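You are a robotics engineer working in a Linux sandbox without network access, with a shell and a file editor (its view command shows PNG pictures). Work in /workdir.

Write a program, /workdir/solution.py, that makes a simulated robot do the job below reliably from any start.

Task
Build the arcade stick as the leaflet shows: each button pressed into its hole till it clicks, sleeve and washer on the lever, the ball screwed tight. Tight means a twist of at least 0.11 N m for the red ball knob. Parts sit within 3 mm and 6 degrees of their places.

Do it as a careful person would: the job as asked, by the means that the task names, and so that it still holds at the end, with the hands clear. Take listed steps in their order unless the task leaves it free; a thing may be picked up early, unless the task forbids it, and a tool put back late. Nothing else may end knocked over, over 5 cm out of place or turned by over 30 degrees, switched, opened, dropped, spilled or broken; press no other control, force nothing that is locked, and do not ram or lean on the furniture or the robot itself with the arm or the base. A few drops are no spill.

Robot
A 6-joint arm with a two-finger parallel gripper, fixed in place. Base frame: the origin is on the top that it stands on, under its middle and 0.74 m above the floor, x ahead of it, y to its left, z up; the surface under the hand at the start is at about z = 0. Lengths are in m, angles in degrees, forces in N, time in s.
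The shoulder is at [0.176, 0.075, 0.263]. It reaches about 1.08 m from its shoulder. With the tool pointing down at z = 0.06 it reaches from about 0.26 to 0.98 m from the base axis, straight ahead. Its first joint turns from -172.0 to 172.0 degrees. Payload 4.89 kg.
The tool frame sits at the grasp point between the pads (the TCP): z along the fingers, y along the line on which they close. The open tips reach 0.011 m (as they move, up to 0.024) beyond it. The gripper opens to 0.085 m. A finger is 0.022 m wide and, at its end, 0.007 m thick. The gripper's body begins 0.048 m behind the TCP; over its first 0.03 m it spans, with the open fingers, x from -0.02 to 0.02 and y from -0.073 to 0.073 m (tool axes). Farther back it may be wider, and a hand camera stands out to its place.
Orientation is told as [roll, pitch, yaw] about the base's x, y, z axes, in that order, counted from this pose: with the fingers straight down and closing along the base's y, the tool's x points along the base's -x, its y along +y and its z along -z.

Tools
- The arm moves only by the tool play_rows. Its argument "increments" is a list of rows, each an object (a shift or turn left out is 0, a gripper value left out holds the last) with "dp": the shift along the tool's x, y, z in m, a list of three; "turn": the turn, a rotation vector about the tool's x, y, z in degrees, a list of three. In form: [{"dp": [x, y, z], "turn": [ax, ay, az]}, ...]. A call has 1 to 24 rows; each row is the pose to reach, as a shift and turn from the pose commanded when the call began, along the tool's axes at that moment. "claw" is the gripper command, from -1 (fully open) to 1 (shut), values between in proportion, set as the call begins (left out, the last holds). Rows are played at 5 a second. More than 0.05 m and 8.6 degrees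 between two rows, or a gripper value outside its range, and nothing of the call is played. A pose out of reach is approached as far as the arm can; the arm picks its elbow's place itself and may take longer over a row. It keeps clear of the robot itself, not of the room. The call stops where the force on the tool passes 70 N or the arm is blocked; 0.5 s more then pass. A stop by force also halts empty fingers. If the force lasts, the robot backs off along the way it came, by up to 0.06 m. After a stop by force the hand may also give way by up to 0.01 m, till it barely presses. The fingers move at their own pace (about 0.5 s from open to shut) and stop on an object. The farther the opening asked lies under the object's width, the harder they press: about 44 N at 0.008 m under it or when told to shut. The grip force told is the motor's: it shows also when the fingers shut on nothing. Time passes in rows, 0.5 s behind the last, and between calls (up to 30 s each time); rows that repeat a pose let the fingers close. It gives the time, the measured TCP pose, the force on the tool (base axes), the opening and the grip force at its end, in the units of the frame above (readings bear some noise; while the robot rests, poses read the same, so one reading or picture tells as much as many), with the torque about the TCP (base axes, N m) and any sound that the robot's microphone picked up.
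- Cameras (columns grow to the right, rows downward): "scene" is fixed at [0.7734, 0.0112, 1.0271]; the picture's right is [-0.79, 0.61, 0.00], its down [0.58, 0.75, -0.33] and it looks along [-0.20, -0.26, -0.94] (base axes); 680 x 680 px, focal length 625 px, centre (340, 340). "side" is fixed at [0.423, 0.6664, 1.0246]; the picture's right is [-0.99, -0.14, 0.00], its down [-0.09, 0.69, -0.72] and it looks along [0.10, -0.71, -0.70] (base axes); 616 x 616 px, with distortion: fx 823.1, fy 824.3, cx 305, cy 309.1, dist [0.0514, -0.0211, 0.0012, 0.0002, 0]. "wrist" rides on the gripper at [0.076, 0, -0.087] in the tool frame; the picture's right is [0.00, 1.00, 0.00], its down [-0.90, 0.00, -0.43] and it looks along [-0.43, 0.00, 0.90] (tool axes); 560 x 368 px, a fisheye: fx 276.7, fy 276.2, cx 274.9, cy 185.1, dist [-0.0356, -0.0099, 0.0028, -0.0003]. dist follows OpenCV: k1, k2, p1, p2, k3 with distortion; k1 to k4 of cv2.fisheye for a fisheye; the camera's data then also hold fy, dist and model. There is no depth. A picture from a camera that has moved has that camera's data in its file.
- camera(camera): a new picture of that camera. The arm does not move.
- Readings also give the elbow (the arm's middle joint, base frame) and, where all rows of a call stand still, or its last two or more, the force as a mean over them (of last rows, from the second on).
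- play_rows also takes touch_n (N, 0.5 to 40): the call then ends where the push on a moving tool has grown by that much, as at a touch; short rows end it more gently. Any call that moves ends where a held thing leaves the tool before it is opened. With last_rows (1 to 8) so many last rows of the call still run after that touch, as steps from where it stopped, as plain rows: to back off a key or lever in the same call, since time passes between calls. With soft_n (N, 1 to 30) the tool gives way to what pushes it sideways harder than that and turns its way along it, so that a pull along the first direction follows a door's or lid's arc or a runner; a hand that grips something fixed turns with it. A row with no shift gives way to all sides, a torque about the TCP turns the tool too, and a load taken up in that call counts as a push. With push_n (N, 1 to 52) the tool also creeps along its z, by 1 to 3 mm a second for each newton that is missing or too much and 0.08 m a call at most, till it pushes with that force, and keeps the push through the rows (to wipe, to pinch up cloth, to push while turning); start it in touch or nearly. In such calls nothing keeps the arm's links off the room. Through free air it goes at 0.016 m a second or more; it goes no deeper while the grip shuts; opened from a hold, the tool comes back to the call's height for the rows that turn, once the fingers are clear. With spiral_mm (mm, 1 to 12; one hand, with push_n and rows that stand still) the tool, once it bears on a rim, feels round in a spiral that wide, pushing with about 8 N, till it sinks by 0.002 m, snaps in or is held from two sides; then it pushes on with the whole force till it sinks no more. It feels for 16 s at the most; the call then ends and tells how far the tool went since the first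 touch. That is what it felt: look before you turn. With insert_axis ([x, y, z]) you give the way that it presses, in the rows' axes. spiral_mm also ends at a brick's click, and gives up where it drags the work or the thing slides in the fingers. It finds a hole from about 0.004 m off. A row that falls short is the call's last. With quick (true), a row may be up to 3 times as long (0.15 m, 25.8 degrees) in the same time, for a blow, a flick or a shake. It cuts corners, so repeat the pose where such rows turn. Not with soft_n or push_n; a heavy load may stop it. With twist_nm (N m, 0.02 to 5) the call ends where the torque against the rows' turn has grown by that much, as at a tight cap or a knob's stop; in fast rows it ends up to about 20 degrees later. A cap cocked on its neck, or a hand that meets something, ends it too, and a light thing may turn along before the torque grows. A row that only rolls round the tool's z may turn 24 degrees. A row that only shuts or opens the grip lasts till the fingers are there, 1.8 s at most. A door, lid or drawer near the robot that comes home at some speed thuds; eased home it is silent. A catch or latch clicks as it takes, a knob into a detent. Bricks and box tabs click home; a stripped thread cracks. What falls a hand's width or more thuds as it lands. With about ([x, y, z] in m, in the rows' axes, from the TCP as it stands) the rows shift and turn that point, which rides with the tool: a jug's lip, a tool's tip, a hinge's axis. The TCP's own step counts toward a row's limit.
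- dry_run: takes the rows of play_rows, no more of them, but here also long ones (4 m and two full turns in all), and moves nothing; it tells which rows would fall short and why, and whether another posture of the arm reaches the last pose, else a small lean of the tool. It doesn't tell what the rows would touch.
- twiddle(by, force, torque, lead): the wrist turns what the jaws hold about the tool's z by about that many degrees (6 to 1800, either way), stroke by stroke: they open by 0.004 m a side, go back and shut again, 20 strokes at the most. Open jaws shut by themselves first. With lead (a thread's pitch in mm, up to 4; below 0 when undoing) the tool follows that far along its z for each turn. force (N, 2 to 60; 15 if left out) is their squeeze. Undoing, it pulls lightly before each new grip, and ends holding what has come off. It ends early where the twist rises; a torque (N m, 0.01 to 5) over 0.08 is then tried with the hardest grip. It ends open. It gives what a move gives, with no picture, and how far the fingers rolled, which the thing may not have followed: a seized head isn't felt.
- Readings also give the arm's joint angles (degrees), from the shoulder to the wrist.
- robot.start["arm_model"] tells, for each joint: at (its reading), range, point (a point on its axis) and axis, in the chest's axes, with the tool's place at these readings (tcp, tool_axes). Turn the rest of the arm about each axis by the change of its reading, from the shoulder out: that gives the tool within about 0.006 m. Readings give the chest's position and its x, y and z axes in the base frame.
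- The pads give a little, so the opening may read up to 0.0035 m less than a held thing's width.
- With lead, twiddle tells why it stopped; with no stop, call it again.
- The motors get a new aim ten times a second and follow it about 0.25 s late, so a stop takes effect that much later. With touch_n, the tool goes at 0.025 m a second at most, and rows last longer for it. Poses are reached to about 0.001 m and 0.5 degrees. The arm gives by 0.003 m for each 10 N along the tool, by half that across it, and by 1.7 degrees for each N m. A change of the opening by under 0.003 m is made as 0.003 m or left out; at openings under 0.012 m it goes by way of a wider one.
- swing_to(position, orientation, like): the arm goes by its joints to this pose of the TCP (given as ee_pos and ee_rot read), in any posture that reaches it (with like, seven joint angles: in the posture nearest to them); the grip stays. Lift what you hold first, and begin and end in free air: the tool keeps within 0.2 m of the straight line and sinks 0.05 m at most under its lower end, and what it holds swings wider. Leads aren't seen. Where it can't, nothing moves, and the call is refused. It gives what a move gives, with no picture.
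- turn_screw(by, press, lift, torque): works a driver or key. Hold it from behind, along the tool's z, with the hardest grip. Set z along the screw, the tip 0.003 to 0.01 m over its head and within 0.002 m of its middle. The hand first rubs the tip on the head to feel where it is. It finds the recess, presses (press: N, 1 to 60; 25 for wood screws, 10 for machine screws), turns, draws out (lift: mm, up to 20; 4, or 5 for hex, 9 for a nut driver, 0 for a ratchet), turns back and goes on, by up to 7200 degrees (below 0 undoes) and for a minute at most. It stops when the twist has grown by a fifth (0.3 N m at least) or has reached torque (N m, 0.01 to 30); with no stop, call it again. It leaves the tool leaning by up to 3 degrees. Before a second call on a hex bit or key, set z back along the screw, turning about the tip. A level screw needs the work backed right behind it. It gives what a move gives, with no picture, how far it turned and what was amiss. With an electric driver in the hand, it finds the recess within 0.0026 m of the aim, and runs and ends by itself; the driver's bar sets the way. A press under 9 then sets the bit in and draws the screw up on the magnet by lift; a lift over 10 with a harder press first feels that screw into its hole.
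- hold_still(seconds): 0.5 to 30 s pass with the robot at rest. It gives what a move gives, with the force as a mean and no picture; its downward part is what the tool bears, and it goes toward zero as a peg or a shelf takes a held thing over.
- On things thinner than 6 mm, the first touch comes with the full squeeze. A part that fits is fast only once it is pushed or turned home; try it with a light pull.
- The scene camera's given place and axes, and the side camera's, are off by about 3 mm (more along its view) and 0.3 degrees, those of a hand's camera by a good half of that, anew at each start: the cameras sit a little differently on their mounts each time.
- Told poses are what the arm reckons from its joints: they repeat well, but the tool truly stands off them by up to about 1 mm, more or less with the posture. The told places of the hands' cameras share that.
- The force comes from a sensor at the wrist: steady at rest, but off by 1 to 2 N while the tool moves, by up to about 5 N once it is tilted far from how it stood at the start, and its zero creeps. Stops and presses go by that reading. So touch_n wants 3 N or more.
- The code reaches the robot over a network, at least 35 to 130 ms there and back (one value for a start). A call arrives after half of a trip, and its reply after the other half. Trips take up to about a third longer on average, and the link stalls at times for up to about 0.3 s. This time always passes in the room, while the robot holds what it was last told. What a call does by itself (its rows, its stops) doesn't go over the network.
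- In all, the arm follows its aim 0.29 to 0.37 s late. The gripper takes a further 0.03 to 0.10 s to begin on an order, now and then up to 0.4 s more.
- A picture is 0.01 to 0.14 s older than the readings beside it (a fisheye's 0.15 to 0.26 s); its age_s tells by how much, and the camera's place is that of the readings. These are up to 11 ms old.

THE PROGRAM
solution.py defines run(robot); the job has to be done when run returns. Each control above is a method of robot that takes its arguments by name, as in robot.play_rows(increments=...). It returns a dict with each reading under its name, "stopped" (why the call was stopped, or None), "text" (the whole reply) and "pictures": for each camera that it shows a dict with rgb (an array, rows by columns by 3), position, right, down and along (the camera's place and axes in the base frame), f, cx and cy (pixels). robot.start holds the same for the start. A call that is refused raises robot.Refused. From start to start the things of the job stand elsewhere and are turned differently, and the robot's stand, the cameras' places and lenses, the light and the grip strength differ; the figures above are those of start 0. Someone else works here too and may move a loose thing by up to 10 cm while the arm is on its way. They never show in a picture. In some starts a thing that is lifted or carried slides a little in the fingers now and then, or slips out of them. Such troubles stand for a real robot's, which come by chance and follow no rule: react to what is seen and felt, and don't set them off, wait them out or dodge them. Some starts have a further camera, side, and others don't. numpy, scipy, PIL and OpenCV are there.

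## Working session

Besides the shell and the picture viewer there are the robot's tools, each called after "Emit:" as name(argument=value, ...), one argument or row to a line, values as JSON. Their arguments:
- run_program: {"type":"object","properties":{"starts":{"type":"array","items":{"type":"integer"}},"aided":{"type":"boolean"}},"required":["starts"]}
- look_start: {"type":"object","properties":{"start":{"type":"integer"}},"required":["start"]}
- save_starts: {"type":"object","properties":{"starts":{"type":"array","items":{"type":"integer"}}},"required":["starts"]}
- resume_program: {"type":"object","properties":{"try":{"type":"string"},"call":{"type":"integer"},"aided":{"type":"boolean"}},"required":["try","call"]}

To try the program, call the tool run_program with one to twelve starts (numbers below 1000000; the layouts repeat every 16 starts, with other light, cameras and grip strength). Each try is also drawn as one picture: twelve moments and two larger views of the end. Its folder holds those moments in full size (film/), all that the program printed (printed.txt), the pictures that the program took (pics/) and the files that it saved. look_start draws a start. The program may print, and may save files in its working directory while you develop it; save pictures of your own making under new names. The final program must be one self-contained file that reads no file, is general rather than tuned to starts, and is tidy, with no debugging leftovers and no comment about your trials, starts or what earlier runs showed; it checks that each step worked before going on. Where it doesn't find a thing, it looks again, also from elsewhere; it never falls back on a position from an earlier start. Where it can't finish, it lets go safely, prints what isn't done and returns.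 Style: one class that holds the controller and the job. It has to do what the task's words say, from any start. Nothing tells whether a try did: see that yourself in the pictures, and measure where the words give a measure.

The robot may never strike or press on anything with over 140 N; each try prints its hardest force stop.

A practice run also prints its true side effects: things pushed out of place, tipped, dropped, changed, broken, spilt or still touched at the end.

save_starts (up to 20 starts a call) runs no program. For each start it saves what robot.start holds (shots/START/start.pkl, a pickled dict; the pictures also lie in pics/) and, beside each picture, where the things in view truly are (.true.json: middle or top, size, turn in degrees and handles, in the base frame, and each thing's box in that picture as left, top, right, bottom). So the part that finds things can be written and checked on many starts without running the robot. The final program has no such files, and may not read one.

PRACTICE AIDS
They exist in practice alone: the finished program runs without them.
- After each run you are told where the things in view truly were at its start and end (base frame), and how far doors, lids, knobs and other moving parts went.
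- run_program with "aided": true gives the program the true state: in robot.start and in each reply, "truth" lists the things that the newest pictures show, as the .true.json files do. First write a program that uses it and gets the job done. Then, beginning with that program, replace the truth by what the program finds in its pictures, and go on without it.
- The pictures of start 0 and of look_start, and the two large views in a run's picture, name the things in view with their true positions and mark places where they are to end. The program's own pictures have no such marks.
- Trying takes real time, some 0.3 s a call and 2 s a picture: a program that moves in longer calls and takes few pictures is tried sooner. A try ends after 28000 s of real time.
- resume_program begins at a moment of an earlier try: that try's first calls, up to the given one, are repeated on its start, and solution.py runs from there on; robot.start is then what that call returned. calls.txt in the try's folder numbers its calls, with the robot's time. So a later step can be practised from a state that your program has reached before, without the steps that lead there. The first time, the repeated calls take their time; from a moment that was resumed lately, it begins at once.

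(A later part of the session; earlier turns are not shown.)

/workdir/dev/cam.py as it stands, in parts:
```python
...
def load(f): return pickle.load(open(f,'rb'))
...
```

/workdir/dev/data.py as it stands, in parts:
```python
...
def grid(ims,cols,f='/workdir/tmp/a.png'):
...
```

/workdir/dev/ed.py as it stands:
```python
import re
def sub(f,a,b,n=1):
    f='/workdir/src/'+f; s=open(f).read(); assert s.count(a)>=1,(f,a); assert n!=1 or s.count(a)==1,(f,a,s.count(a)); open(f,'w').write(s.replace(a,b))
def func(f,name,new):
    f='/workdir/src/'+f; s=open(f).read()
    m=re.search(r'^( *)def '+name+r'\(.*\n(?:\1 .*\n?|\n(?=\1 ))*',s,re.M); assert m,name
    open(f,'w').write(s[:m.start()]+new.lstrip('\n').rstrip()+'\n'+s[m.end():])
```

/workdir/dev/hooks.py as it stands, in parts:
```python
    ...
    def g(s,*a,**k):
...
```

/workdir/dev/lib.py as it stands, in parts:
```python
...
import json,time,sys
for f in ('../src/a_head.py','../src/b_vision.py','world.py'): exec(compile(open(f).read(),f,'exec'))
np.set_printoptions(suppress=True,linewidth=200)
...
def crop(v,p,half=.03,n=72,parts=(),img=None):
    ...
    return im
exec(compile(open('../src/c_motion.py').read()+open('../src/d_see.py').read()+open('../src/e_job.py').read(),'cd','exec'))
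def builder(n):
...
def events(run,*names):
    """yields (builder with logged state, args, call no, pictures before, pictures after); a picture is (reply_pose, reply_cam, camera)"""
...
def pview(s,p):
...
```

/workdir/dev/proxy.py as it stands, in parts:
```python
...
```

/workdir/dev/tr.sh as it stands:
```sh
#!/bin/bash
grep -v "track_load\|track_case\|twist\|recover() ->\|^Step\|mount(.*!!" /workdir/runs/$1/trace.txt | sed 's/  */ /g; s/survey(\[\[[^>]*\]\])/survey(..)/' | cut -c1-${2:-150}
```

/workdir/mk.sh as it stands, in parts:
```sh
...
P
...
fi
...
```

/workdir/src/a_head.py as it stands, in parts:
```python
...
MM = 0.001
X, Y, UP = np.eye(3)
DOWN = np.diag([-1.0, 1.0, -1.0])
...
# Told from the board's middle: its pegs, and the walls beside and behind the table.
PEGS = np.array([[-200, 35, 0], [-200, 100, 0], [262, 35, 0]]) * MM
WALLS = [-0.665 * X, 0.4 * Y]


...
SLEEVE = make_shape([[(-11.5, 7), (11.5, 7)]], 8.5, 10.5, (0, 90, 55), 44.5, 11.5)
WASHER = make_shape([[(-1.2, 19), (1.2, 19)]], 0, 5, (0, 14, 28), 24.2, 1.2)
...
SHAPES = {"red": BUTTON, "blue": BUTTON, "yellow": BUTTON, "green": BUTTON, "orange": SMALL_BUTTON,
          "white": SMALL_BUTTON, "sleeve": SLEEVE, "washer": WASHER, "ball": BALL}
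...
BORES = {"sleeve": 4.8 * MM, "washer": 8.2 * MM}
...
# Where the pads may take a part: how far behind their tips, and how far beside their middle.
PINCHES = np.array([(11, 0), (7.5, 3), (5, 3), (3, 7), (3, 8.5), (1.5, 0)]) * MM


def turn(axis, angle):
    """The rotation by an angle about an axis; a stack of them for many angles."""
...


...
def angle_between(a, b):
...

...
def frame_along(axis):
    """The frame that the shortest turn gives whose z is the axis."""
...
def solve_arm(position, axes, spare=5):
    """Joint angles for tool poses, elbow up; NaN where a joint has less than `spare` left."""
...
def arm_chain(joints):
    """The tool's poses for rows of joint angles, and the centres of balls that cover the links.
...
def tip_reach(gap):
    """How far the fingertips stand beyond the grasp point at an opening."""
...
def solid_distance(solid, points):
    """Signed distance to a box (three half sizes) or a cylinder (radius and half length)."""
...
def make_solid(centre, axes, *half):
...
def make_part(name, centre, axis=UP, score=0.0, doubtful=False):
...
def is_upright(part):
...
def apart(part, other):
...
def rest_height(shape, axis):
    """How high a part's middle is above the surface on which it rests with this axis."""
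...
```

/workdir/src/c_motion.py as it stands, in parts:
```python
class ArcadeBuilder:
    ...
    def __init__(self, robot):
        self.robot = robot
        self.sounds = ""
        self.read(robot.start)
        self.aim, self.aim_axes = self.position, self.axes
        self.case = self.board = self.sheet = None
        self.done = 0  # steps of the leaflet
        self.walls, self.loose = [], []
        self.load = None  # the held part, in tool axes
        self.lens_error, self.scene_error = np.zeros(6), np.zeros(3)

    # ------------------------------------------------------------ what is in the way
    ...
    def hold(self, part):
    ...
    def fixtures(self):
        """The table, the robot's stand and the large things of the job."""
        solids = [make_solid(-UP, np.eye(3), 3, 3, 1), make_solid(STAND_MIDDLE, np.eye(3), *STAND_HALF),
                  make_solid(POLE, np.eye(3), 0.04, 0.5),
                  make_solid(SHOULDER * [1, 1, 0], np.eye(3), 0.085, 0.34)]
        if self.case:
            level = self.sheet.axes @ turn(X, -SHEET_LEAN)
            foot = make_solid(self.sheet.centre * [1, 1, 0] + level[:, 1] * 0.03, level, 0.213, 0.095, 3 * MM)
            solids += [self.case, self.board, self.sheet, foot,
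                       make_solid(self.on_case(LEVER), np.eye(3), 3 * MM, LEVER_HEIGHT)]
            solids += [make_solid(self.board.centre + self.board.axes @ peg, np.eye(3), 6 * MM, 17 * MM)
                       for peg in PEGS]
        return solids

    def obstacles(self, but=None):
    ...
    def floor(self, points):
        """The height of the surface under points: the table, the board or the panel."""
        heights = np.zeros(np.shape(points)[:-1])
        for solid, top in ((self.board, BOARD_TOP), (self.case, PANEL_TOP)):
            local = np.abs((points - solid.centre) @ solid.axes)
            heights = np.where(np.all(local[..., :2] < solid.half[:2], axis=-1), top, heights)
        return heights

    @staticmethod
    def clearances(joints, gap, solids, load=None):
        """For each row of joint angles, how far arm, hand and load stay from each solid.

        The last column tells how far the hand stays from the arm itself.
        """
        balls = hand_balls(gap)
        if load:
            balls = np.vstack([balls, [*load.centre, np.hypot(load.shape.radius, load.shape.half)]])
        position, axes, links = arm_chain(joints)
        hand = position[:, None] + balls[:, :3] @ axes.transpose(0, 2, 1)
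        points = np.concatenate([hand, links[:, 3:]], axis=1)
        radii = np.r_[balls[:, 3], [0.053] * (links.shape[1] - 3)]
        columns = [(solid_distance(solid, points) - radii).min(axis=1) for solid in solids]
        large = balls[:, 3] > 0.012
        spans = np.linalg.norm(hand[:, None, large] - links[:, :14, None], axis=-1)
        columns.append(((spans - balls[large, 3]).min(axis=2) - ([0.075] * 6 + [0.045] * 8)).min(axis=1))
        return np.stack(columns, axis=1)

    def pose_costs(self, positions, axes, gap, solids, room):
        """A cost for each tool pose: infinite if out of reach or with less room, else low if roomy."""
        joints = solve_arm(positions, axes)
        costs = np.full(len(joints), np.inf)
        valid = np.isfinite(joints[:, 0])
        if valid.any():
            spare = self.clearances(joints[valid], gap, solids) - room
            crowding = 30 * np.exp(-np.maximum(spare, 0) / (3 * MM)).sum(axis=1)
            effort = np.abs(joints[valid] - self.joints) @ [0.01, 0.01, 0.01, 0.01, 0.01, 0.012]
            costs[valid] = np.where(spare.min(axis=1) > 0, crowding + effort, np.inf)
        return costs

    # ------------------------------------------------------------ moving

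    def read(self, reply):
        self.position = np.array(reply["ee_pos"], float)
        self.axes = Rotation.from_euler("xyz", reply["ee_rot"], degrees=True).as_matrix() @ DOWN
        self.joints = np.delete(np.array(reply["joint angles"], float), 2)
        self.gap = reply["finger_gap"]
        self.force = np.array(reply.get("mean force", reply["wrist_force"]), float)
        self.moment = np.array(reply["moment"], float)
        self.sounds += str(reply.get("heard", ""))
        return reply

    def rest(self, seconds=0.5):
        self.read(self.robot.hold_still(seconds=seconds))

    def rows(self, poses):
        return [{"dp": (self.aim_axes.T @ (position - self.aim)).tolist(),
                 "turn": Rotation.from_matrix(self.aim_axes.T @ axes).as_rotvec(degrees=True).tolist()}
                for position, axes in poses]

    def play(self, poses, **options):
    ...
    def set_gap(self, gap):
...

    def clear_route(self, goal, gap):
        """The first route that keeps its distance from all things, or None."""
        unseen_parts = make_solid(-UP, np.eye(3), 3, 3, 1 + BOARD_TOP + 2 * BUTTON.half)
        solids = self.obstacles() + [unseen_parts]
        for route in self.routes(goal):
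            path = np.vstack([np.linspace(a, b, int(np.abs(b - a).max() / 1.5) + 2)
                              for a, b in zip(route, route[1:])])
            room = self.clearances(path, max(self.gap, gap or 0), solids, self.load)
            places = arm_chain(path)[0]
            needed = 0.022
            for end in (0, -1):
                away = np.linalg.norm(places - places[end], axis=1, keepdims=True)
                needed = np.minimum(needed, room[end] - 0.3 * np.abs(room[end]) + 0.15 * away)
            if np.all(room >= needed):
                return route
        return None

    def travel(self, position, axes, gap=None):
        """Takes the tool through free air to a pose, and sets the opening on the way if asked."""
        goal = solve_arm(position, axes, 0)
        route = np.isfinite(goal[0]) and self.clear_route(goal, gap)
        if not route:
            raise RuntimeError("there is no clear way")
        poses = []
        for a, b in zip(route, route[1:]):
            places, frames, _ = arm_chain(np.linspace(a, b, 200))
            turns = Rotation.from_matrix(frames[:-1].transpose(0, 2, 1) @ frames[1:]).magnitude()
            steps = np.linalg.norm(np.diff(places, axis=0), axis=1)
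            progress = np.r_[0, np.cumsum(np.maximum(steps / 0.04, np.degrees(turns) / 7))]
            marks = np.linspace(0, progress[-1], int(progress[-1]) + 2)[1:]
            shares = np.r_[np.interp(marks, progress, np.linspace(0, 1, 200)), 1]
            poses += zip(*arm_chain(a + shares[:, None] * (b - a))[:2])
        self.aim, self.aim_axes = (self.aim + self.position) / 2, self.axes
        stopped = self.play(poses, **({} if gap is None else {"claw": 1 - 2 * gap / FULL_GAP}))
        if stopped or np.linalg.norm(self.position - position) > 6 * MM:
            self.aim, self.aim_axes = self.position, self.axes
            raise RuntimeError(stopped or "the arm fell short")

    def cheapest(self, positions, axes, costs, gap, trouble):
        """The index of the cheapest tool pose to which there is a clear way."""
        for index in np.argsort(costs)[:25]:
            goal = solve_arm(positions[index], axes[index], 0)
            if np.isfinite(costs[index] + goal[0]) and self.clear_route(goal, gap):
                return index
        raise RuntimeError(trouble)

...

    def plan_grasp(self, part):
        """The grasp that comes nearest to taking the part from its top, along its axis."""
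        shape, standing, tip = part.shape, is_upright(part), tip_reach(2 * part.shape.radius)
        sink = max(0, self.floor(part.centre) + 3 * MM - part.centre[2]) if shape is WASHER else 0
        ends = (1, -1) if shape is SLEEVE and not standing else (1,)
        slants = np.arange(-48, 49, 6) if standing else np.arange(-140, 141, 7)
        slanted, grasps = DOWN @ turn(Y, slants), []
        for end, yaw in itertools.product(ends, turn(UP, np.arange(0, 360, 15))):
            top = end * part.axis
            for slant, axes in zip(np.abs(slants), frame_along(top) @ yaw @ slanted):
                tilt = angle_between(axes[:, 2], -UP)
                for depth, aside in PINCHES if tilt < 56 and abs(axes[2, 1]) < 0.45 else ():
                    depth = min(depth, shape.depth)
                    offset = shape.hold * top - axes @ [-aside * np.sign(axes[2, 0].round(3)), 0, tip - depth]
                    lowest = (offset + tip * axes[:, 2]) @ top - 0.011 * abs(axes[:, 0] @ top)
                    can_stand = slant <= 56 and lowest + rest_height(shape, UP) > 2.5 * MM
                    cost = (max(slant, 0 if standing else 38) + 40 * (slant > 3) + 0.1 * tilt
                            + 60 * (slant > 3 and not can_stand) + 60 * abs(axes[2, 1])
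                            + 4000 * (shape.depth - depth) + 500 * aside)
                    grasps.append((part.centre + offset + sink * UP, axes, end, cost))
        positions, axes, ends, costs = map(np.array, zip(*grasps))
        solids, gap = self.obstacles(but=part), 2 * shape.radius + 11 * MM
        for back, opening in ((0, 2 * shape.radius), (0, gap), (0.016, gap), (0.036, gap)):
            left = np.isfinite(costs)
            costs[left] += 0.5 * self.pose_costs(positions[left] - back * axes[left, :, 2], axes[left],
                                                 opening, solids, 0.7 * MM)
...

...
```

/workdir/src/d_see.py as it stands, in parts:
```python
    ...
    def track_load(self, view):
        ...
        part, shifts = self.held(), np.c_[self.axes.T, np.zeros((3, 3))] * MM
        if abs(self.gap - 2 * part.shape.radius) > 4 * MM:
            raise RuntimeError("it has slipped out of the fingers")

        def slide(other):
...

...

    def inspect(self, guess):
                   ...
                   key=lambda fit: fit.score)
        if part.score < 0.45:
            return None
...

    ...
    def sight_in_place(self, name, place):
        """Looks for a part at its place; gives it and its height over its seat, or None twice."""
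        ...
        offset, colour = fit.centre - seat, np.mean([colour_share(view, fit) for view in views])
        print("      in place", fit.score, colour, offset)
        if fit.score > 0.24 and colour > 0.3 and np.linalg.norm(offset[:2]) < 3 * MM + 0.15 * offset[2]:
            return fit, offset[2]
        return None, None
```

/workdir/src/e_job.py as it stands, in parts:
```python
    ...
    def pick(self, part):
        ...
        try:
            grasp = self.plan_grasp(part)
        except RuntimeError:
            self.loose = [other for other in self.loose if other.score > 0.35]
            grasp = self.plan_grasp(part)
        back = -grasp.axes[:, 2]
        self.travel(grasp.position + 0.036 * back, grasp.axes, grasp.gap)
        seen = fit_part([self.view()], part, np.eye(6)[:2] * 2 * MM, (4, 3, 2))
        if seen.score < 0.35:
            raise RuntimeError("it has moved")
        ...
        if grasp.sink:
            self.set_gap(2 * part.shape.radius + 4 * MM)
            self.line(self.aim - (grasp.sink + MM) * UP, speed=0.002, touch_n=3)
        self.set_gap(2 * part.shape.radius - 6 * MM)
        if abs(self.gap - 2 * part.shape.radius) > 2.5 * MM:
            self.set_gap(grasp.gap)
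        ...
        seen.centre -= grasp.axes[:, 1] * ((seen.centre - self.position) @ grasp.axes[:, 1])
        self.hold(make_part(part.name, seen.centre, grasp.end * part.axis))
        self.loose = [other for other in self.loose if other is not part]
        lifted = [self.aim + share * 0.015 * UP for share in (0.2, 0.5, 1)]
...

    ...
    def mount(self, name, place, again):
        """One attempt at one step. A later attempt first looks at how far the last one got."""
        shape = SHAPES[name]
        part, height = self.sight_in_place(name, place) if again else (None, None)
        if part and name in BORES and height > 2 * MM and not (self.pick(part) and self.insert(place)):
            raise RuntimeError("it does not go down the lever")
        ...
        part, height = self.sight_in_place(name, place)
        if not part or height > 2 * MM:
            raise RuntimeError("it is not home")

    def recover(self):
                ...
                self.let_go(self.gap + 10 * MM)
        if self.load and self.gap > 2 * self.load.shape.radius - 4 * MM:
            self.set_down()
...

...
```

```bash
cd /workdir && cat dev/t29.py dev/t24.py dev/t23.py; dev/tr.sh 013_start7 200 | head -60
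```

```text
from lib import *
for s,a,n,B,A in list(events('013_start9','sight_in_place'))[-1:]:
    print(n,s.position,s.joints,s.gap,angle_between(s.axes[:,2],-UP))
    goal=solve_arm(s.on_case(LEVER,.1),turn(UP,-70)@DOWN); S=s.obstacles()
    print(len(S),(s.clearances(s.joints[None],.06,S)*1e3).round())
    for r in s.routes(goal):
        path=np.vstack([np.linspace(a,b,int(np.abs(b-a).max()/1.5)+2) for a,b in zip(r,r[1:])]); room=s.clearances(path,.06,S)
        places=arm_chain(path)[0]; needed=.022
        for end in (0,-1): needed=np.minimum(needed,room[end]-.3*np.abs(room[end])+.15*np.linalg.norm(places-places[end],axis=1,keepdims=True))
        i,j=np.unravel_index(np.argmin(room-needed),room.shape); print(len(r),i,len(path),j,round(room[i,j]*1e3,1),round(needed[i,j]*1e3,1))
from lib import *
ims=[]
for run in sys.argv[1:]:
    ev=list(events(run,'find_flat','pick'))
    for (s,a,n,B,A),nx in zip(ev,ev[1:]):
        if s.event!='find_flat': continue
        P=[p for p in B[-2:]+A[:len(nx[3])-len(B)] if p[2]=='wrist']; V=[pview(s,p) for p in P]; b=a[0]
        f=fit_part(V,b,np.eye(6)[:3]*2*MM); t=tpart(P[0],'ball',b.centre); ax,c=ball_axis(V,f)
        print(run,n,len(V),'h %.1f'%((f.centre[2]-s.floor(f.centre))*1e3),'tilt %.0f az %.0f clear %.1f'%(angle_between(ax,UP),np.degrees(np.arctan2(ax[1],ax[0])),c),t,[round(angle_between(v.origin-f.centre,UP)) for v in V])
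        ims+=[label(crop(v,f.centre,.024,180,[]),f'{run[9:]} {n} t{t["tilt"]}') for v in V]+[np.zeros((1,1))]*(7-len(V))
grid(ims,7)
from lib import *
import pickle
def log(run):
    f=open(f'../runs/{run}/log.pkl','rb'); o=[]
    while True:
        try: c=pickle.load(f)
        except EOFError: return o
        if c[0]!='note': o.append(c)
if __name__=='__main__':
  C=log(sys.argv[1])
  for i in range(int(sys.argv[2]),min(len(C),int(sys.argv[3])+1)):
    n,k,a=C[i]
    if n=='camera': print(i,'cam',[(t['name'][-9:],t['centre'],t['tilt']) for t in a.get('truth',[]) if len(sys.argv)>4 and any(x in t['name'] for x in sys.argv[4].split(','))])
    else: print(i,n[:4],len(k.get('increments',[])),{x:(round(y,2) if isinstance(y,float) else y) for x,y in k.items() if x!='increments'},(np.array(a['ee_pos'])*1e3).round(1),a['ee_rot'],a['wrist_force'],a['moment'][2],a['finger_gap'],a.get('heard',''),(a['stopped'] or '')[:70])
 #8-19 survey(..) -> None [<red [ 172.2 -331.3 16. ] t0 s0.90>,<red [ 747.2 -374. 25. ] t0 s0.90>,<red [419.8 6.1 16. ] t0 s0.87>,<blue [ 302.3 -136.3 25. ] t0 s0.93>,<blue [ 857.2 -444. 16. ] t0 s0.9
 #0-19 find_work() -> None [-0.8 -0.5 -0.8 -0.2 -0.1 -1. ]
 #19-24 inspect(<white [ 602.2 -379. 25. ] t0 s0.78>) -> <white [ 603. -372.4 25. ] t0 s0.82> 
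 #24-29 inspect(<white [ 797.2 -419. 16. ] t0 s0.56>) -> <sleeve [ 794. -421. 7.2] t91 s0.70> 
 #29-29 pick(<sleeve [ 794. -421. 7.2] t91 s0.70>) !! it cannot be grasped there
 in place 0.24218850210436485 0.11578527 [-0.0021 -0.0015 0.0009]
 #31-35 sight_in_place(sleeve) -> [None,None] 
 #35-40 inspect(<white [ 603. -372.4 25. ] t0 s0.82>) -> <white [ 602.9 -372.3 25. ] t0 s0.78> 
 #40-44 inspect(<sleeve [ 794. -421. 7.2] t91 s0.70>) -> <sleeve [ 794.2 -422. 6.9] t93 s0.78> 
 #44-51 pick(<sleeve [ 794.2 -422. 6.9] t93 s0.78>) !! the fingers met something
 in place 0.2086424532927561 0.08879364 [0.0011 0.0008 0.0062]
 #53-57 sight_in_place(sleeve) -> [None,None] 
 #57-62 inspect(<white [ 602.9 -372.3 25. ] t0 s0.78>) -> <white [ 603.1 -372.8 25. ] t0 s0.80> 
 #62-67 inspect(<sleeve [ 794.2 -422. 6.9] t93 s0.78>) -> <sleeve [ 794.5 -421.5 7.4] t90 s0.73> 
 #67-71 pick(<sleeve [ 794.5 -421.5 7.4] t90 s0.73>) !! the fingers met something
 in place 0.23840026516654292 0.15853745 [-0.0023 0.0008 0.0053]
 #73-77 sight_in_place(sleeve) -> [None,None] 
 #77-82 inspect(<white [ 603.1 -372.8 25. ] t0 s0.80>) -> <white [ 602.4 -373. 25. ] t0 s0.83> 
 #82-86 inspect(<sleeve [ 794.5 -421.5 7.4] t90 s0.73>) -> <sleeve [ 794.4 -421.5 7.2] t90 s0.68> 
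 #86-90 pick(<sleeve [ 794.4 -421.5 7.2] t90 s0.68>) !! the fingers met something
 in place 0.2309788245066822 0.13520136 [-0.0018 0.0014 0.0076]
 #92-96 sight_in_place(sleeve) -> [None,None] 
 #96-101 inspect(<white [ 602.4 -373. 25. ] t0 s0.83>) -> <white [ 602.5 -373.1 25. ] t0 s0.84> 
 #101-105 inspect(<sleeve [ 794.4 -421.5 7.2] t90 s0.68>) -> <sleeve [ 794.6 -421.7 7.1] t90 s0.69> 
 #105-109 pick(<sleeve [ 794.6 -421.7 7.1] t90 s0.69>) !! the fingers met something
 in place 0.23386016753811237 0.13384393 [-0.002 0.0013 0.0074]
 #111-115 sight_in_place(sleeve) -> [None,None] 
 #115-120 inspect(<white [ 602.5 -373.1 25. ] t0 s0.84>) -> <white [ 602.4 -373.6 25. ] t0 s0.85> 
 #120-124 inspect(<sleeve [ 794.6 -421.7 7.1] t90 s0.69>) -> <sleeve [ 794.5 -421.5 7. ] t91 s0.69> 
 #124-129 pick(<sleeve [ 794.5 -421.5 7. ] t91 s0.69>) !! the fingers met something
 in place 0.23661001733052078 0.1295294 [-0.0021 0.0012 0.0077]
 #131-135 sight_in_place(sleeve) -> [None,None] 
 #135-140 inspect(<white [ 602.4 -373.6 25. ] t0 s0.85>) -> <white [ 602.3 -373.1 25. ] t0 s0.81> 
 #140-144 inspect(<sleeve [ 794.5 -421.5 7. ] t91 s0.69>) -> <sleeve [ 794.4 -421.4 7.2] t90 s0.70> 
 #144-148 pick(<sleeve [ 794.4 -421.4 7.2] t90 s0.70>) !! the fingers met something
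Not done: sleeve, washer, ball, white, orange, red, blue, yellow, green, yellow, green, red, blue.
```

```bash
cd /workdir/dev && cat t28.py data.py world.py; python3 t23.py 013_start7 44 52; python3 - <<'E'
from lib import *
ev=list(events('013_start7','pick'))
s,a,n,B,A=ev[1]
p=a[0]
V=[pview(s,x) for x in B[-2:]+A[:1]]
ims=[crop(v,p.centre,.07,420,[p]) for v in V]
grid(ims,3)
print((p.centre-s.board.centre)@s.board.axes, p.axis@s.board.axes)
for i,o in enumerate(s.obstacles()): 
    d=solid_distance(o,p.centre)
    if d<.08: print(i,o.half,d)
E
```

```text
from lib import *
# show crops of pictures at given calls: run:call:name
ims=[]
for spec in sys.argv[1:]:
    run,ns,name=spec.split(':'); C=[c for c in calls('../runs/'+run) if c[0]!='note']
    for n in map(int,ns.split(',')):
        while C[n][0]!='camera': n+=1
        pic=list(C[n][2]['pictures'].values())[0]; v=make_view(pic); v.rgb=pic['rgb'].astype(np.float32); t=[t for t in C[n][2]['truth'] if name in t['name']][0]
        ims.append(label(crop(v,np.array(t['centre']),.06,300),f'{run[4:]} {n}'))
grid(ims,4)
import pickle,glob,cv2,numpy as np
def calls(run):
    """list of (name,args,reply) with rgb restored"""
    out=[]; f=open(f'{run}/log.pkl','rb'); files={c:sorted(glob.glob(f'{run}/pics/*_{c}.png'),key=lambda n:int(n.split('/')[-1].split('_')[0])) for c in('scene','wrist','side')}
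    while True:
        try: n,k,a=pickle.load(f)
        except EOFError: return out
        for c,p in a.get('pictures',{}).items():
            p['file']=files[c].pop(0); p['rgb']=cv2.imread(p['file'])[:,:,::-1].copy()
        out.append((n,k,a))
def shots(run):
    o=[]
    for n,k,a in calls(run):
        if n=='note': note=k
        if 'ee_pos' in a: last=a
        if n=='camera': o.append(dict(note,pic=a['pictures'][k['camera']],reply=last))
    return o
def grid(ims,cols,f='/workdir/tmp/a.png'):
    h=max(i.shape[0] for i in ims); w=max(i.shape[1] for i in ims)
    out=np.zeros((h*-(-len(ims)//cols),w*cols,3),np.uint8)
    for k,i in enumerate(ims): out[k//cols*h:k//cols*h+i.shape[0],k%cols*w:k%cols*w+i.shape[1]]=np.clip(i if i.ndim==3 else i[...,None],0,255)
    cv2.imwrite(f,out[:,:,::-1])
NAMES={'lever sleeve':'sleeve','dust washer':'washer','red ball knob':'ball'}
def short(n): return NAMES.get(n) or (n.replace('small ','').split()[0] if 'button' in n else None)
def true_world(s,things):
    w=[t for t in things if 'washer' in t['name']][0]; C=turn(UP,w['yaw']); c=np.array([*w['centre'][:2],0])-C@[-.2,.085,0]
    s.case=make_solid(c+(PANEL_TOP-CASE_HALF[2])*UP,C,*CASE_HALF); s.board=make_solid(c+C@[0,.05,.0045],C,*BOARD_HALF)
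    s.sheet=make_solid(c+C@[0,.302,.133],C@turn(X,61),*(SHEET_HALF+[.02,0,0]))
    s.loose=[make_part(short(t['name']),t['centre']) for t in things if short(t['name'])]
    for p,t in zip(s.loose,[t for t in things if short(t['name'])]): p.tilt=t['tilt']; p.yaw=t['yaw']
44 cam []
45 play 17 {'claw': np.float64(0.41)} [ 793.3 -404.4   64.4] [-0.9, 17.5, 90.8] [-0.9, -0.3, 0.4] 0.06 0.0253  
46 cam []
47 play 2 {} [ 793.8 -407.9   50.6] [-0.9, 17.5, 90.8] [-0.7, 0.3, 1.3] 0.04 0.0253  
48 play 1 {} [ 792.6 -408.1   51.7] [-0.9, 17.5, 90.3] [-0.4, -0.2, 0.6] 0.03 0.0253  
49 play 1 {} [ 793.8 -407.8   50.8] [-0.9, 17.5, 90.3] [-0.6, -0.5, 0.6] 0.03 0.0253  
50 play 1 {} [ 792.9 -408.3   50.6] [-0.4, 17.2, 90.9] [-0.8, -0.2, 0.5] 0.04 0.0253  
51 play 6 {'touch_n': 6} [ 793.  -412.9   35.1] [-0.4, 17.2, 90.8] [-0.5, -0.4, 1.5] 0.02 0.0253  stopped in row 6: the force on the tool changed by as much as was aske
52 hold 0 {'seconds': 0.5} [ 793.  -412.9   35.1] [-0.4, 17.3, 90.8] [-0.8, -0.5, 0.5] 0.04 0.0253  
[-0.19453335  0.16797446  0.00238886] [-0.01329401  0.99894347 -0.04399117]
0 [3 3 1] 0.006888860709088673
5 [0.32   0.155  0.0045] 0.012974463007315112
6 [0.21  0.15  0.002] 0.011644722313833464
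7 [0.213 0.095 0.003] 0.020309039189218954
10 [0.006 0.017] 0.062193928884579065
25 [0.0168 0.016 ] 0.05308445511111142
26 [0.0168 0.016 ] 0.04828191268688913
27 [0.007  0.0115] -0.007
```

View /workdir/tmp/a.png

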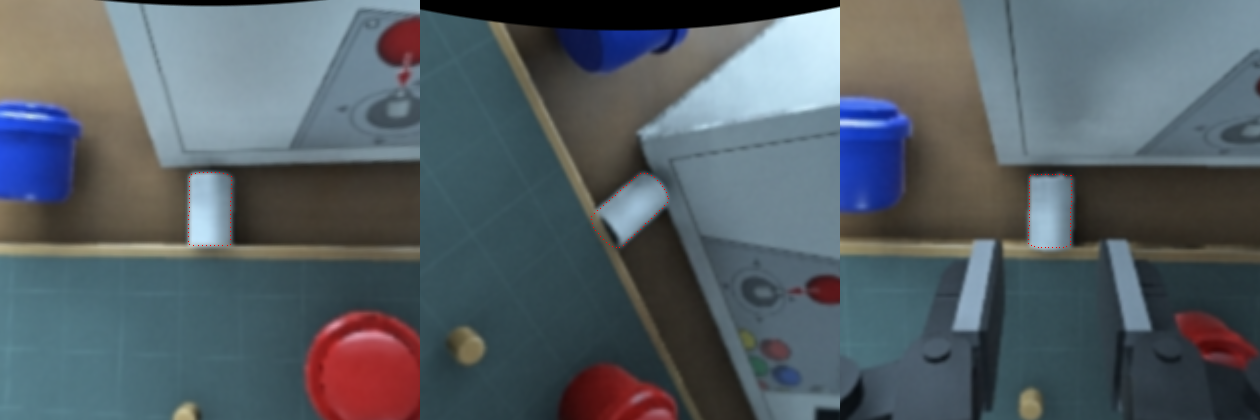

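```bash
cd /workdir/dev && python3 t29.py; ./tr.sh 013_start4 170 | tail -12; ./tr.sh 013_start9 170 | tail -32
```

```text
415 [0.3105 0.0848 0.21  ] [ -1.8 -20.4 141.  110.9  99.9 -60.9] 0.0605 13.85011694163797
27 [[187. 144.  81. 106. 379. 259. 370. 391. 424. 343. 350. 768.  21. 309. 898. 729. 403. 838. 279. 435. 629. 742. 245. 281. 566. 547. 549.  76.]]
2 15 55 12 -5.7 22.0
4 17 59 12 -5.7 22.0
4 17 59 12 -5.7 22.0
4 17 59 12 -6.3 22.0
4 19 65 12 -10.7 22.0
4 29 77 12 -26.1 22.0
4 40 93 12 -39.8 22.0
5 10 60 12 6.9 22.0
5 6 84 12 22.0 22.0
5 15 80 12 -3.3 22.0
5 10 60 12 6.9 22.0
5 6 84 12 22.0 22.0
5 15 80 12 -3.3 22.0
5 16 76 12 2.6 22.0
5 8 97 12 20.7 21.8
5 21 91 12 -10.6 22.0
 #107-107 pick(<sleeve [ 128.8 -795.9 16.4] t92 s0.72>) !! it cannot be grasped there
 in place 0.20061733779530572 0.15584424 [0.002 0.0009 0.0075]
 #109-114 sight_in_place(sleeve) -> [None,None] 
 #114-118 inspect(<white [ 96.1 -401. 25. ] t0 s0.86>) -> <white [ 96. -401.1 25. ] t0 s0.84> 
 #118-123 inspect(<sleeve [ 128.8 -795.9 16.4] t92 s0.72>) -> <sleeve [ 128.7 -795.9 16.5] t88 s0.73> 
 #123-123 pick(<sleeve [ 128.7 -795.9 16.5] t88 s0.73>) !! it cannot be grasped there
 in place 0.204757344823341 0.036878765 [-0.0023 -0.0007 0.0089]
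 #125-130 sight_in_place(sleeve) -> [None,None] 
 #130-134 inspect(<white [ 96. -401.1 25. ] t0 s0.84>) -> <white [ 96. -401.2 25. ] t0 s0.86> 
 #134-139 inspect(<sleeve [ 128.7 -795.9 16.5] t88 s0.73>) -> <sleeve [ 128.7 -796. 15.9] t92 s0.71> 
 #139-139 pick(<sleeve [ 128.7 -796. 15.9] t92 s0.71>) !! it cannot be grasped there
Not done: sleeve, washer, ball, white, orange, red, blue, yellow, green, yellow, green, red, blue.
 #311-316 inspect(<washer [ 165.9 -336.8 65.2] t0 s0.25>) -> None 
 in place 0.17949256400926547 0.18336156 [-0.0005 0. 0.014 ]
 #318-323 sight_in_place(washer) -> [None,None] 
 #323-324 survey([]) -> None [<red [ 403.4 -332.3 25. ] t0 s0.88>,<blue [ 423.7 -174.8 25. ] t0 s0.91>,<green [ 243.7 -134.5 25. ] t0 s0.82>,<orange [ 283.6 -197.1 25. ] 
 #324-329 inspect(<washer [ 163.3 -354.3 65.2] t0 s0.30>) -> None 
 #329-334 inspect(<washer [ 168.3 -379.3 65.2] t0 s0.26>) -> None 
 #334-346 survey(..) -> None [<red [ 332.4 -879.1 16. ] t0 s0.93>,<red [ 100.3 -671.1 16. ] t0 s0.92>,<red [ 403.5 -331.7 25. ] t0 s0.90>,<blue [ 182.6 -811.3 16. ] t0 s0
 #346-351 inspect(<washer [ 165.9 -381.3 65.2] t0 s0.24>) -> None 
 #351-356 inspect(<washer [ 166. -338.8 65.2] t0 s0.23>) -> None 
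 #356-378 survey(..) -> None [<red [ 328.1 -879.2 16. ] t0 s0.93>,<red [ 101.9 -670.3 16. ] t0 s0.88>,<red [ 404. -332.1 25. ] t0 s0.88>,<blue [ 425. -174.8 25. ] t0 s0.9
 in place 0.19059515589512394 0.105823524 [ 0.0003 -0.0005 0.0125]
 #379-383 sight_in_place(washer) -> [None,None] 
 #383-384 survey([]) -> None [<red [ 404. -332.1 25. ] t0 s0.88>,<blue [ 425. -174.8 25. ] t0 s0.91>,<green [ 242.7 -133.6 25. ] t0 s0.82>,<orange [ 282.3 -196.4 25. ] t0
 #384-396 survey(..) -> None [<red [ 331.6 -881.5 16. ] t0 s0.92>,<red [ 98.7 -669.5 16. ] t0 s0.92>,<red [ 403. -331.4 25. ] t0 s0.90>,<blue [ 181.5 -811.8 16. ] t0 s0.9
 #396-401 inspect(<washer [ 165.6 -381.9 65.2] t0 s0.27>) -> None 
 #401-406 inspect(<washer [ 270.8 -474.2 65.2] t0 s0.21>) -> None 
One look is left out: there is no place to look from.
One look is left out: there is no place to look from.
One look is left out: there is no place to look from.
One look is left out: there is no place to look from.
One look is left out: there is no place to look from.
One look is left out: there is no place to look from.
One look is left out: there is no place to look from.
 #406-412 survey(..) -> None [<red [ 329.1 -879.8 16. ] t0 s0.95>,<red [ 99.6 -671.7 16. ] t0 s0.94>,<red [ 407.9 -330. 25. ] t0 s0.87>,<blue [ 179.3 -811.9 16. ] t0 s0.9
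 #412-412 inspect(<washer [ 165.3 -379.4 65.2] t0 s0.33>) !! there is no place to look from
One look is left out: there is no place to look from.
 #412-412 inspect(<washer [ 165.4 -339.4 65.2] t0 s0.31>) !! there is no place to look from
One look is left out: there is no place to look from.
 #413-413 sight_in_place(washer,[-0.088 -0.005 0. ]) !! there is no place to look from
 #414-414 sight_in_place(washer,[-0.088 -0.005 0. ]) !! there is no place to look from
 #415-415 sight_in_place(washer,[-0.088 -0.005 0. ]) !! there is no place to look from
Not done: washer, ball, white, orange, red, blue, yellow, green, yellow, green, red, blue.
```

```bash
cd /workdir && cp -r src tmp/src_013 && cd dev && python3 - <<'E'
from ed import *
sub('a_head.py','''PEGS = np.array([[-200, 35, 0], [-200, 100, 0], [262, 35, 0]]) * MM
''','''PEGS = np.array([[-200, 35, 0], [-200, 100, 0], [262, 35, 0]]) * MM
PEG_RADII = np.array([9, 4.5, 4.5]) * MM
''')
sub('a_head.py','''PINCHES = np.array([(11, 0), (7.5, 3), (5, 3), (3, 7), (3, 8.5), (1.5, 0)]) * MM
''','''PINCHES = np.array([(11, 0), (7.5, 3), (5, 3), (3, 7), (3, 8.5), (3, -4), (3, -8), (1.5, 0)]) * MM
BERTHS = (0.022, 0.008)  # kept from all things on the way: as a rule, and at the least
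''')
sub('c_motion.py','''            solids += [make_solid(self.board.centre + self.board.axes @ peg, np.eye(3), 6 * MM, 17 * MM)
                       for peg in PEGS]''','''            solids += [make_solid(self.board.centre + self.board.axes @ peg, np.eye(3), radius, 17 * MM)
                       for peg, radius in zip(PEGS, PEG_RADII)]''')
sub('c_motion.py','''        self.load = None  # the held part, in tool axes
''','''        self.load = None  # the held part, in tool axes
        self.grasp, self.failed_grasps = None, []
''')
sub('c_motion.py','''    def clear_route(self, goal, gap):
''','''    def clear_route(self, goal, gap, berth):
''')
sub('c_motion.py','''            places = arm_chain(path)[0]
            needed = 0.022
''','''            places, needed = arm_chain(path)[0], berth
''')
sub('c_motion.py','''        route = np.isfinite(goal[0]) and self.clear_route(goal, gap)
''','''        routes = (self.clear_route(goal, gap, berth) for berth in BERTHS if np.isfinite(goal[0]))
        route = next(filter(None, routes), None)
''')
sub('c_motion.py','''        for index in np.argsort(costs)[:25]:
            goal = solve_arm(positions[index], axes[index], 0)
            if np.isfinite(costs[index] + goal[0]) and self.clear_route(goal, gap):''','''        for berth, index in itertools.product(BERTHS, np.argsort(costs)[:25]):
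            goal = solve_arm(positions[index], axes[index], 0)
            if np.isfinite(costs[index] + goal[0]) and self.clear_route(goal, gap, berth):''')
func('c_motion.py','plan_grasp','''
    @staticmethod
    def grasps(part):
        """Ways to take a part: tool position and axes, the part's upper end, its width and a cost.

        It is best taken across, from its top; if it lies, then so that it can be stood up.
        """
        shape, standing = part.shape, is_upright(part)
        slants = np.arange(-48, 49, 6) if standing else np.arange(-140, 141, 7)
        holds = [(abs(slant), DOWN @ turn(Y, slant), shape.hold, 2 * shape.radius) for slant in slants]
        if not standing:
            holds += [(180, DOWN @ endwise, 0, 2 * shape.half) for endwise in turn(X, [90, -90])]
        for top in (part.axis, -part.axis) if shape is SLEEVE and not standing else (part.axis,):
            frames = frame_along(top) @ turn(UP, np.arange(0, 360, 15))
            for frame, (slant, lean, height, width) in itertools.product(frames, holds):
                axes, tip = frame @ lean, tip_reach(width)
                tilt = angle_between(axes[:, 2], -UP)
                for depth, aside in PINCHES if tilt < 56 and abs(axes[2, 1]) < 0.45 else ():
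                    depth = min(depth, shape.depth)
                    offset = height * top - axes @ [aside if axes[2, 0] < 0 else -aside, 0, tip - depth]
                    lowest = (offset + tip * axes[:, 2]) @ top - 0.011 * abs(axes[:, 0] @ top)
                    can_stand = slant <= 56 and lowest + rest_height(shape, UP) > 2.5 * MM
                    cost = (max(slant, 0 if standing else 38) + (slant > 3) * (40 if can_stand else 100)
                            + 0.1 * tilt + 60 * abs(axes[2, 1]) + 4000 * (shape.depth - depth) + 500 * abs(aside))
                    yield part.centre + offset, axes, top, width, cost

    def plan_grasp(self, part, slack):
        """The best grasp for which there is room, with the fingers opened wider than the part by `slack`."""
        positions, axes, tops, widths, costs = map(np.array, zip(*self.grasps(part)))
        sink = max(0, self.floor(part.centre) + 3 * MM - part.centre[2]) if part.shape is WASHER else 0
        positions, solids = positions + sink * UP, self.obstacles(but=part)
        for failed in self.failed_grasps:
            costs += 200 * ((np.linalg.norm(positions - failed.position, axis=1) < 4 * MM)
                            & (np.linalg.norm(axes - failed.axes, axis=(1, 2)) < 0.3))
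        approach = [(0, 0)] + [(back * MM, slack) for back in (0, 4, 8, 16, 36)]
        for width, (back, spare) in itertools.product(set(widths), approach):
            left = np.isfinite(costs) & (widths == width)
            costs[left] += self.pose_costs(positions[left] - back * axes[left, :, 2], axes[left],
                                           width + spare, solids, 0.7 * MM) / 3
        best = self.cheapest(positions - 0.036 * axes[..., 2], axes, costs, widths.max() + slack,
                             "it cannot be grasped there")
        return Record(position=positions[best], axes=axes[best], top=tops[best], width=widths[best],
                      gap=widths[best] + slack, sink=sink)
''')
sub('d_see.py','abs(self.gap - 2 * part.shape.radius) > 4 * MM','self.gap < self.grasp.width - 4 * MM')
sub('d_see.py','if part.score < 0.45:','if part.score < (0.35 if near and guess.score > 0.55 else 0.45):')
sub('d_see.py','''        print("      in place", fit.score, colour, offset)
        if fit.score > 0.24 and colour > 0.3 and np.linalg.norm(offset[:2]) < 3 * MM + 0.15 * offset[2]:''','''        print("      in place", fit.score, colour, offset)
        centred = np.linalg.norm(offset[:2]) < 3 * MM + 0.15 * offset[2]
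        if centred and colour > 0.3 and fit.score > (0.28 if shape is SLEEVE else 0.4):''')
sub('e_job.py','''            grasp = self.plan_grasp(part)
        except RuntimeError:
            self.loose = [other for other in self.loose if other.score > 0.35]
            grasp = self.plan_grasp(part)
        back = -grasp.axes[:, 2]
''','''            grasp = self.plan_grasp(part, 11 * MM)
        except RuntimeError:
            self.loose = [other for other in self.loose if other.score > 0.35]
            grasp = self.plan_grasp(part, 6 * MM)
        back = -grasp.axes[:, 2]
        self.failed_grasps.append(grasp)
''')
sub('e_job.py','if seen.score < 0.35:','if seen.score < min(0.35, part.score / 2):')
sub('e_job.py','''            self.set_gap(2 * part.shape.radius + 4 * MM)''','''            self.set_gap(grasp.width + 4 * MM)''')
sub('e_job.py','''        self.set_gap(2 * part.shape.radius - 6 * MM)
        if abs(self.gap - 2 * part.shape.radius) > 2.5 * MM:''','''        self.set_gap(grasp.width - 6 * MM)
        if abs(self.gap - grasp.width) > 2.5 * MM:''')
sub('e_job.py','''        self.hold(make_part(part.name, seen.centre, grasp.end * part.axis))
''','''        self.hold(make_part(part.name, seen.centre, grasp.top))
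        self.grasp, self.failed_grasps = grasp, []
''')
sub('e_job.py','self.gap > 2 * self.load.shape.radius - 4 * MM','self.gap > self.grasp.width - 4 * MM')
sub('e_job.py','''        shape = SHAPES[name]
        part, height = self.sight_in_place(name, place) if again else (None, None)
        if part and name in BORES and height > 2 * MM and not''','''        shape, play = SHAPES[name], 6 * MM if name == "sleeve" else 2 * MM
        part, height = self.sight_in_place(name, place) if again else (None, None)
        if part and name in BORES and height > play and not''')
sub('e_job.py','if not part or height > 2 * MM:','if not part or height > play:')
E
cat > t31.py <<'E'
from lib import *
for run in sys.argv[1:]:
  seen=[]
  for s,a,n,B,A in events(run,'pick'):
    p=a[0]
    if is_upright(p) or any(np.linalg.norm(p.centre-q)<.0007 for q in seen): continue
    seen.append(p.centre)
    p=min(s.loose,key=lambda q:apart(p,q)); s.failed_grasps=[]; o=''
    for k in range(2):
      t=time.time()
      for sl in (11,6):
        try: g=s.plan_grasp(p,sl*MM); break
        except RuntimeError as e: g=None
      if not g: o+=' NONE'; break
      L=(p.centre-g.position)@g.axes; L[2]-=tip_reach(g.width)
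      o+=f' | slack {sl} w {g.width*1e3:.0f} tilt {angle_between(g.axes[:,2],-UP):.0f} slant {angle_between(g.top,-g.axes[:,2]):.0f} c {(L*1e3).round(1)} {time.time()-t:.1f}s'
      s.failed_grasps.append(g)
    print(run,n,p.name,round(angle_between(p.axis,UP)),o)
E
python3 t31.py 013_start7 013_start4 013_start8 012_start2 012_start13
```

```text
013_start7 29 sleeve 91  | slack 11 w 14 tilt 0 slant 91 c [ 0.5 -0.  -3.1] 0.6s | slack 11 w 14 tilt 0 slant 91 c [ 0.5 -0.  -3.1] 0.5s
013_start7 44 sleeve 93  | slack 11 w 14 tilt 11 slant 77 c [ 0.2  0.  -1.1] 0.6s | slack 11 w 14 tilt 11 slant 77 c [-0.2 -0.  -1.1] 0.5s
013_start7 67 sleeve 90  | slack 11 w 14 tilt 6 slant 84 c [ 0.   0.  -2.1] 0.5s | slack 11 w 14 tilt 6 slant 84 c [ 0.   0.  -2.1] 0.5s
013_start4 59 sleeve 88  | slack 11 w 14 tilt 8 slant 91 c [-17.   -0.   -3.1] 0.5s | slack 11 w 23 tilt 8 slant 90 c [ 7.  0. -3.] 0.5s
013_start4 75 sleeve 92  | slack 11 w 14 tilt 9 slant 91 c [-17.   -0.   -3.1] 0.5s | slack 11 w 23 tilt 7 slant 90 c [ 8.5 -0.  -3. ] 0.5s
013_start8 106 sleeve 93  | slack 11 w 14 tilt 45 slant 42 c [-2.8 -0.   3.3] 0.8s | slack 11 w 14 tilt 31 slant 56 c [ 0.  -0.   1.8] 0.8s
013_start8 290 ball 54  | slack 11 w 35 tilt 33 slant 21 c [-3.  -0.  -7.5] 1.4s | slack 11 w 35 tilt 33 slant 21 c [ 3.   0.  -7.5] 1.4s
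013_start8 366 ball 126  | slack 11 w 35 tilt 28 slant 98 c [  0.  -0. -11.] 0.9s | slack 11 w 35 tilt 28 slant 98 c [ 3.   0.  -7.5] 0.9s
013_start8 392 ball 150  | slack 11 w 35 tilt 24 slant 126 c [  0.  -0. -11.] 0.9s | slack 11 w 35 tilt 10 slant 140 c [  0.  -0. -11.] 0.9s
013_start8 461 ball 126  | slack 11 w 35 tilt 42 slant 84 c [-3.   0.  -7.5] 1.1s | slack 11 w 35 tilt 50 slant 77 c [-3.   0.  -7.5] 1.1s
013_start8 572 ball 42  | slack 11 w 35 tilt 2 slant 42 c [-3.   0.  -7.5] 1.9s | slack 11 w 35 tilt 21 slant 21 c [ 3.   0.  -7.5] 2.0sTraceback (most recent call last):
  File "/workdir/dev/t31.py", line 12, in <module>
    try: g=s.plan_grasp(p,sl*MM); break
           ~~~~~~~~~~~~^^^^^^^^^
  File "cd", line 278, in plan_grasp
  File "cd", line 51, in obstacles
    if isinstance(x,Record) and hasattr(x,'name'): x.shape=SHAPES[x.name]
    
AttributeError: 'types.SimpleNamespace' object has no attribute 'doubtful'
```

```bash
cd /workdir/dev && python3 - <<'E'
from ed import *
sub('c_motion.py','''            costs += 200 * ((np.linalg.norm(positions - failed.position, axis=1) < 4 * MM)
                            & (np.linalg.norm(axes - failed.axes, axis=(1, 2)) < 0.3))
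''','''            alike = np.abs(np.sum(axes * failed.axes, axis=1)).min(axis=1) > 0.95
            costs += 200 * alike * (np.linalg.norm(positions - failed.position, axis=1) < 4 * MM)
''')
E
python3 t31.py 013_start7 013_start4; cd .. && ./mk.sh
```

```text
013_start7 29 sleeve 91  | slack 11 w 14 tilt 0 slant 91 c [ 0.5 -0.  -3.1] 0.6s | slack 11 w 14 tilt 0 slant 91 c [ 0.5 -0.  -3.1] 0.5s
013_start7 44 sleeve 93  | slack 11 w 14 tilt 11 slant 77 c [ 0.2  0.  -1.1] 0.6s | slack 11 w 14 tilt 11 slant 77 c [ 0.2  0.  -1.1] 0.6s
013_start7 67 sleeve 90  | slack 11 w 14 tilt 6 slant 84 c [ 0.   0.  -2.1] 0.5s | slack 11 w 14 tilt 6 slant 84 c [ 0.   0.  -2.1] 0.5s
013_start4 59 sleeve 88  | slack 11 w 14 tilt 8 slant 91 c [-17.   -0.   -3.1] 0.5s | slack 11 w 23 tilt 8 slant 90 c [ 7.  0. -3.] 0.5s
013_start4 75 sleeve 92  | slack 11 w 14 tilt 9 slant 91 c [-17.   -0.   -3.1] 0.5s | slack 11 w 23 tilt 7 slant 90 c [ 8.5 -0.  -3. ] 0.5s
1501 solution.py
```

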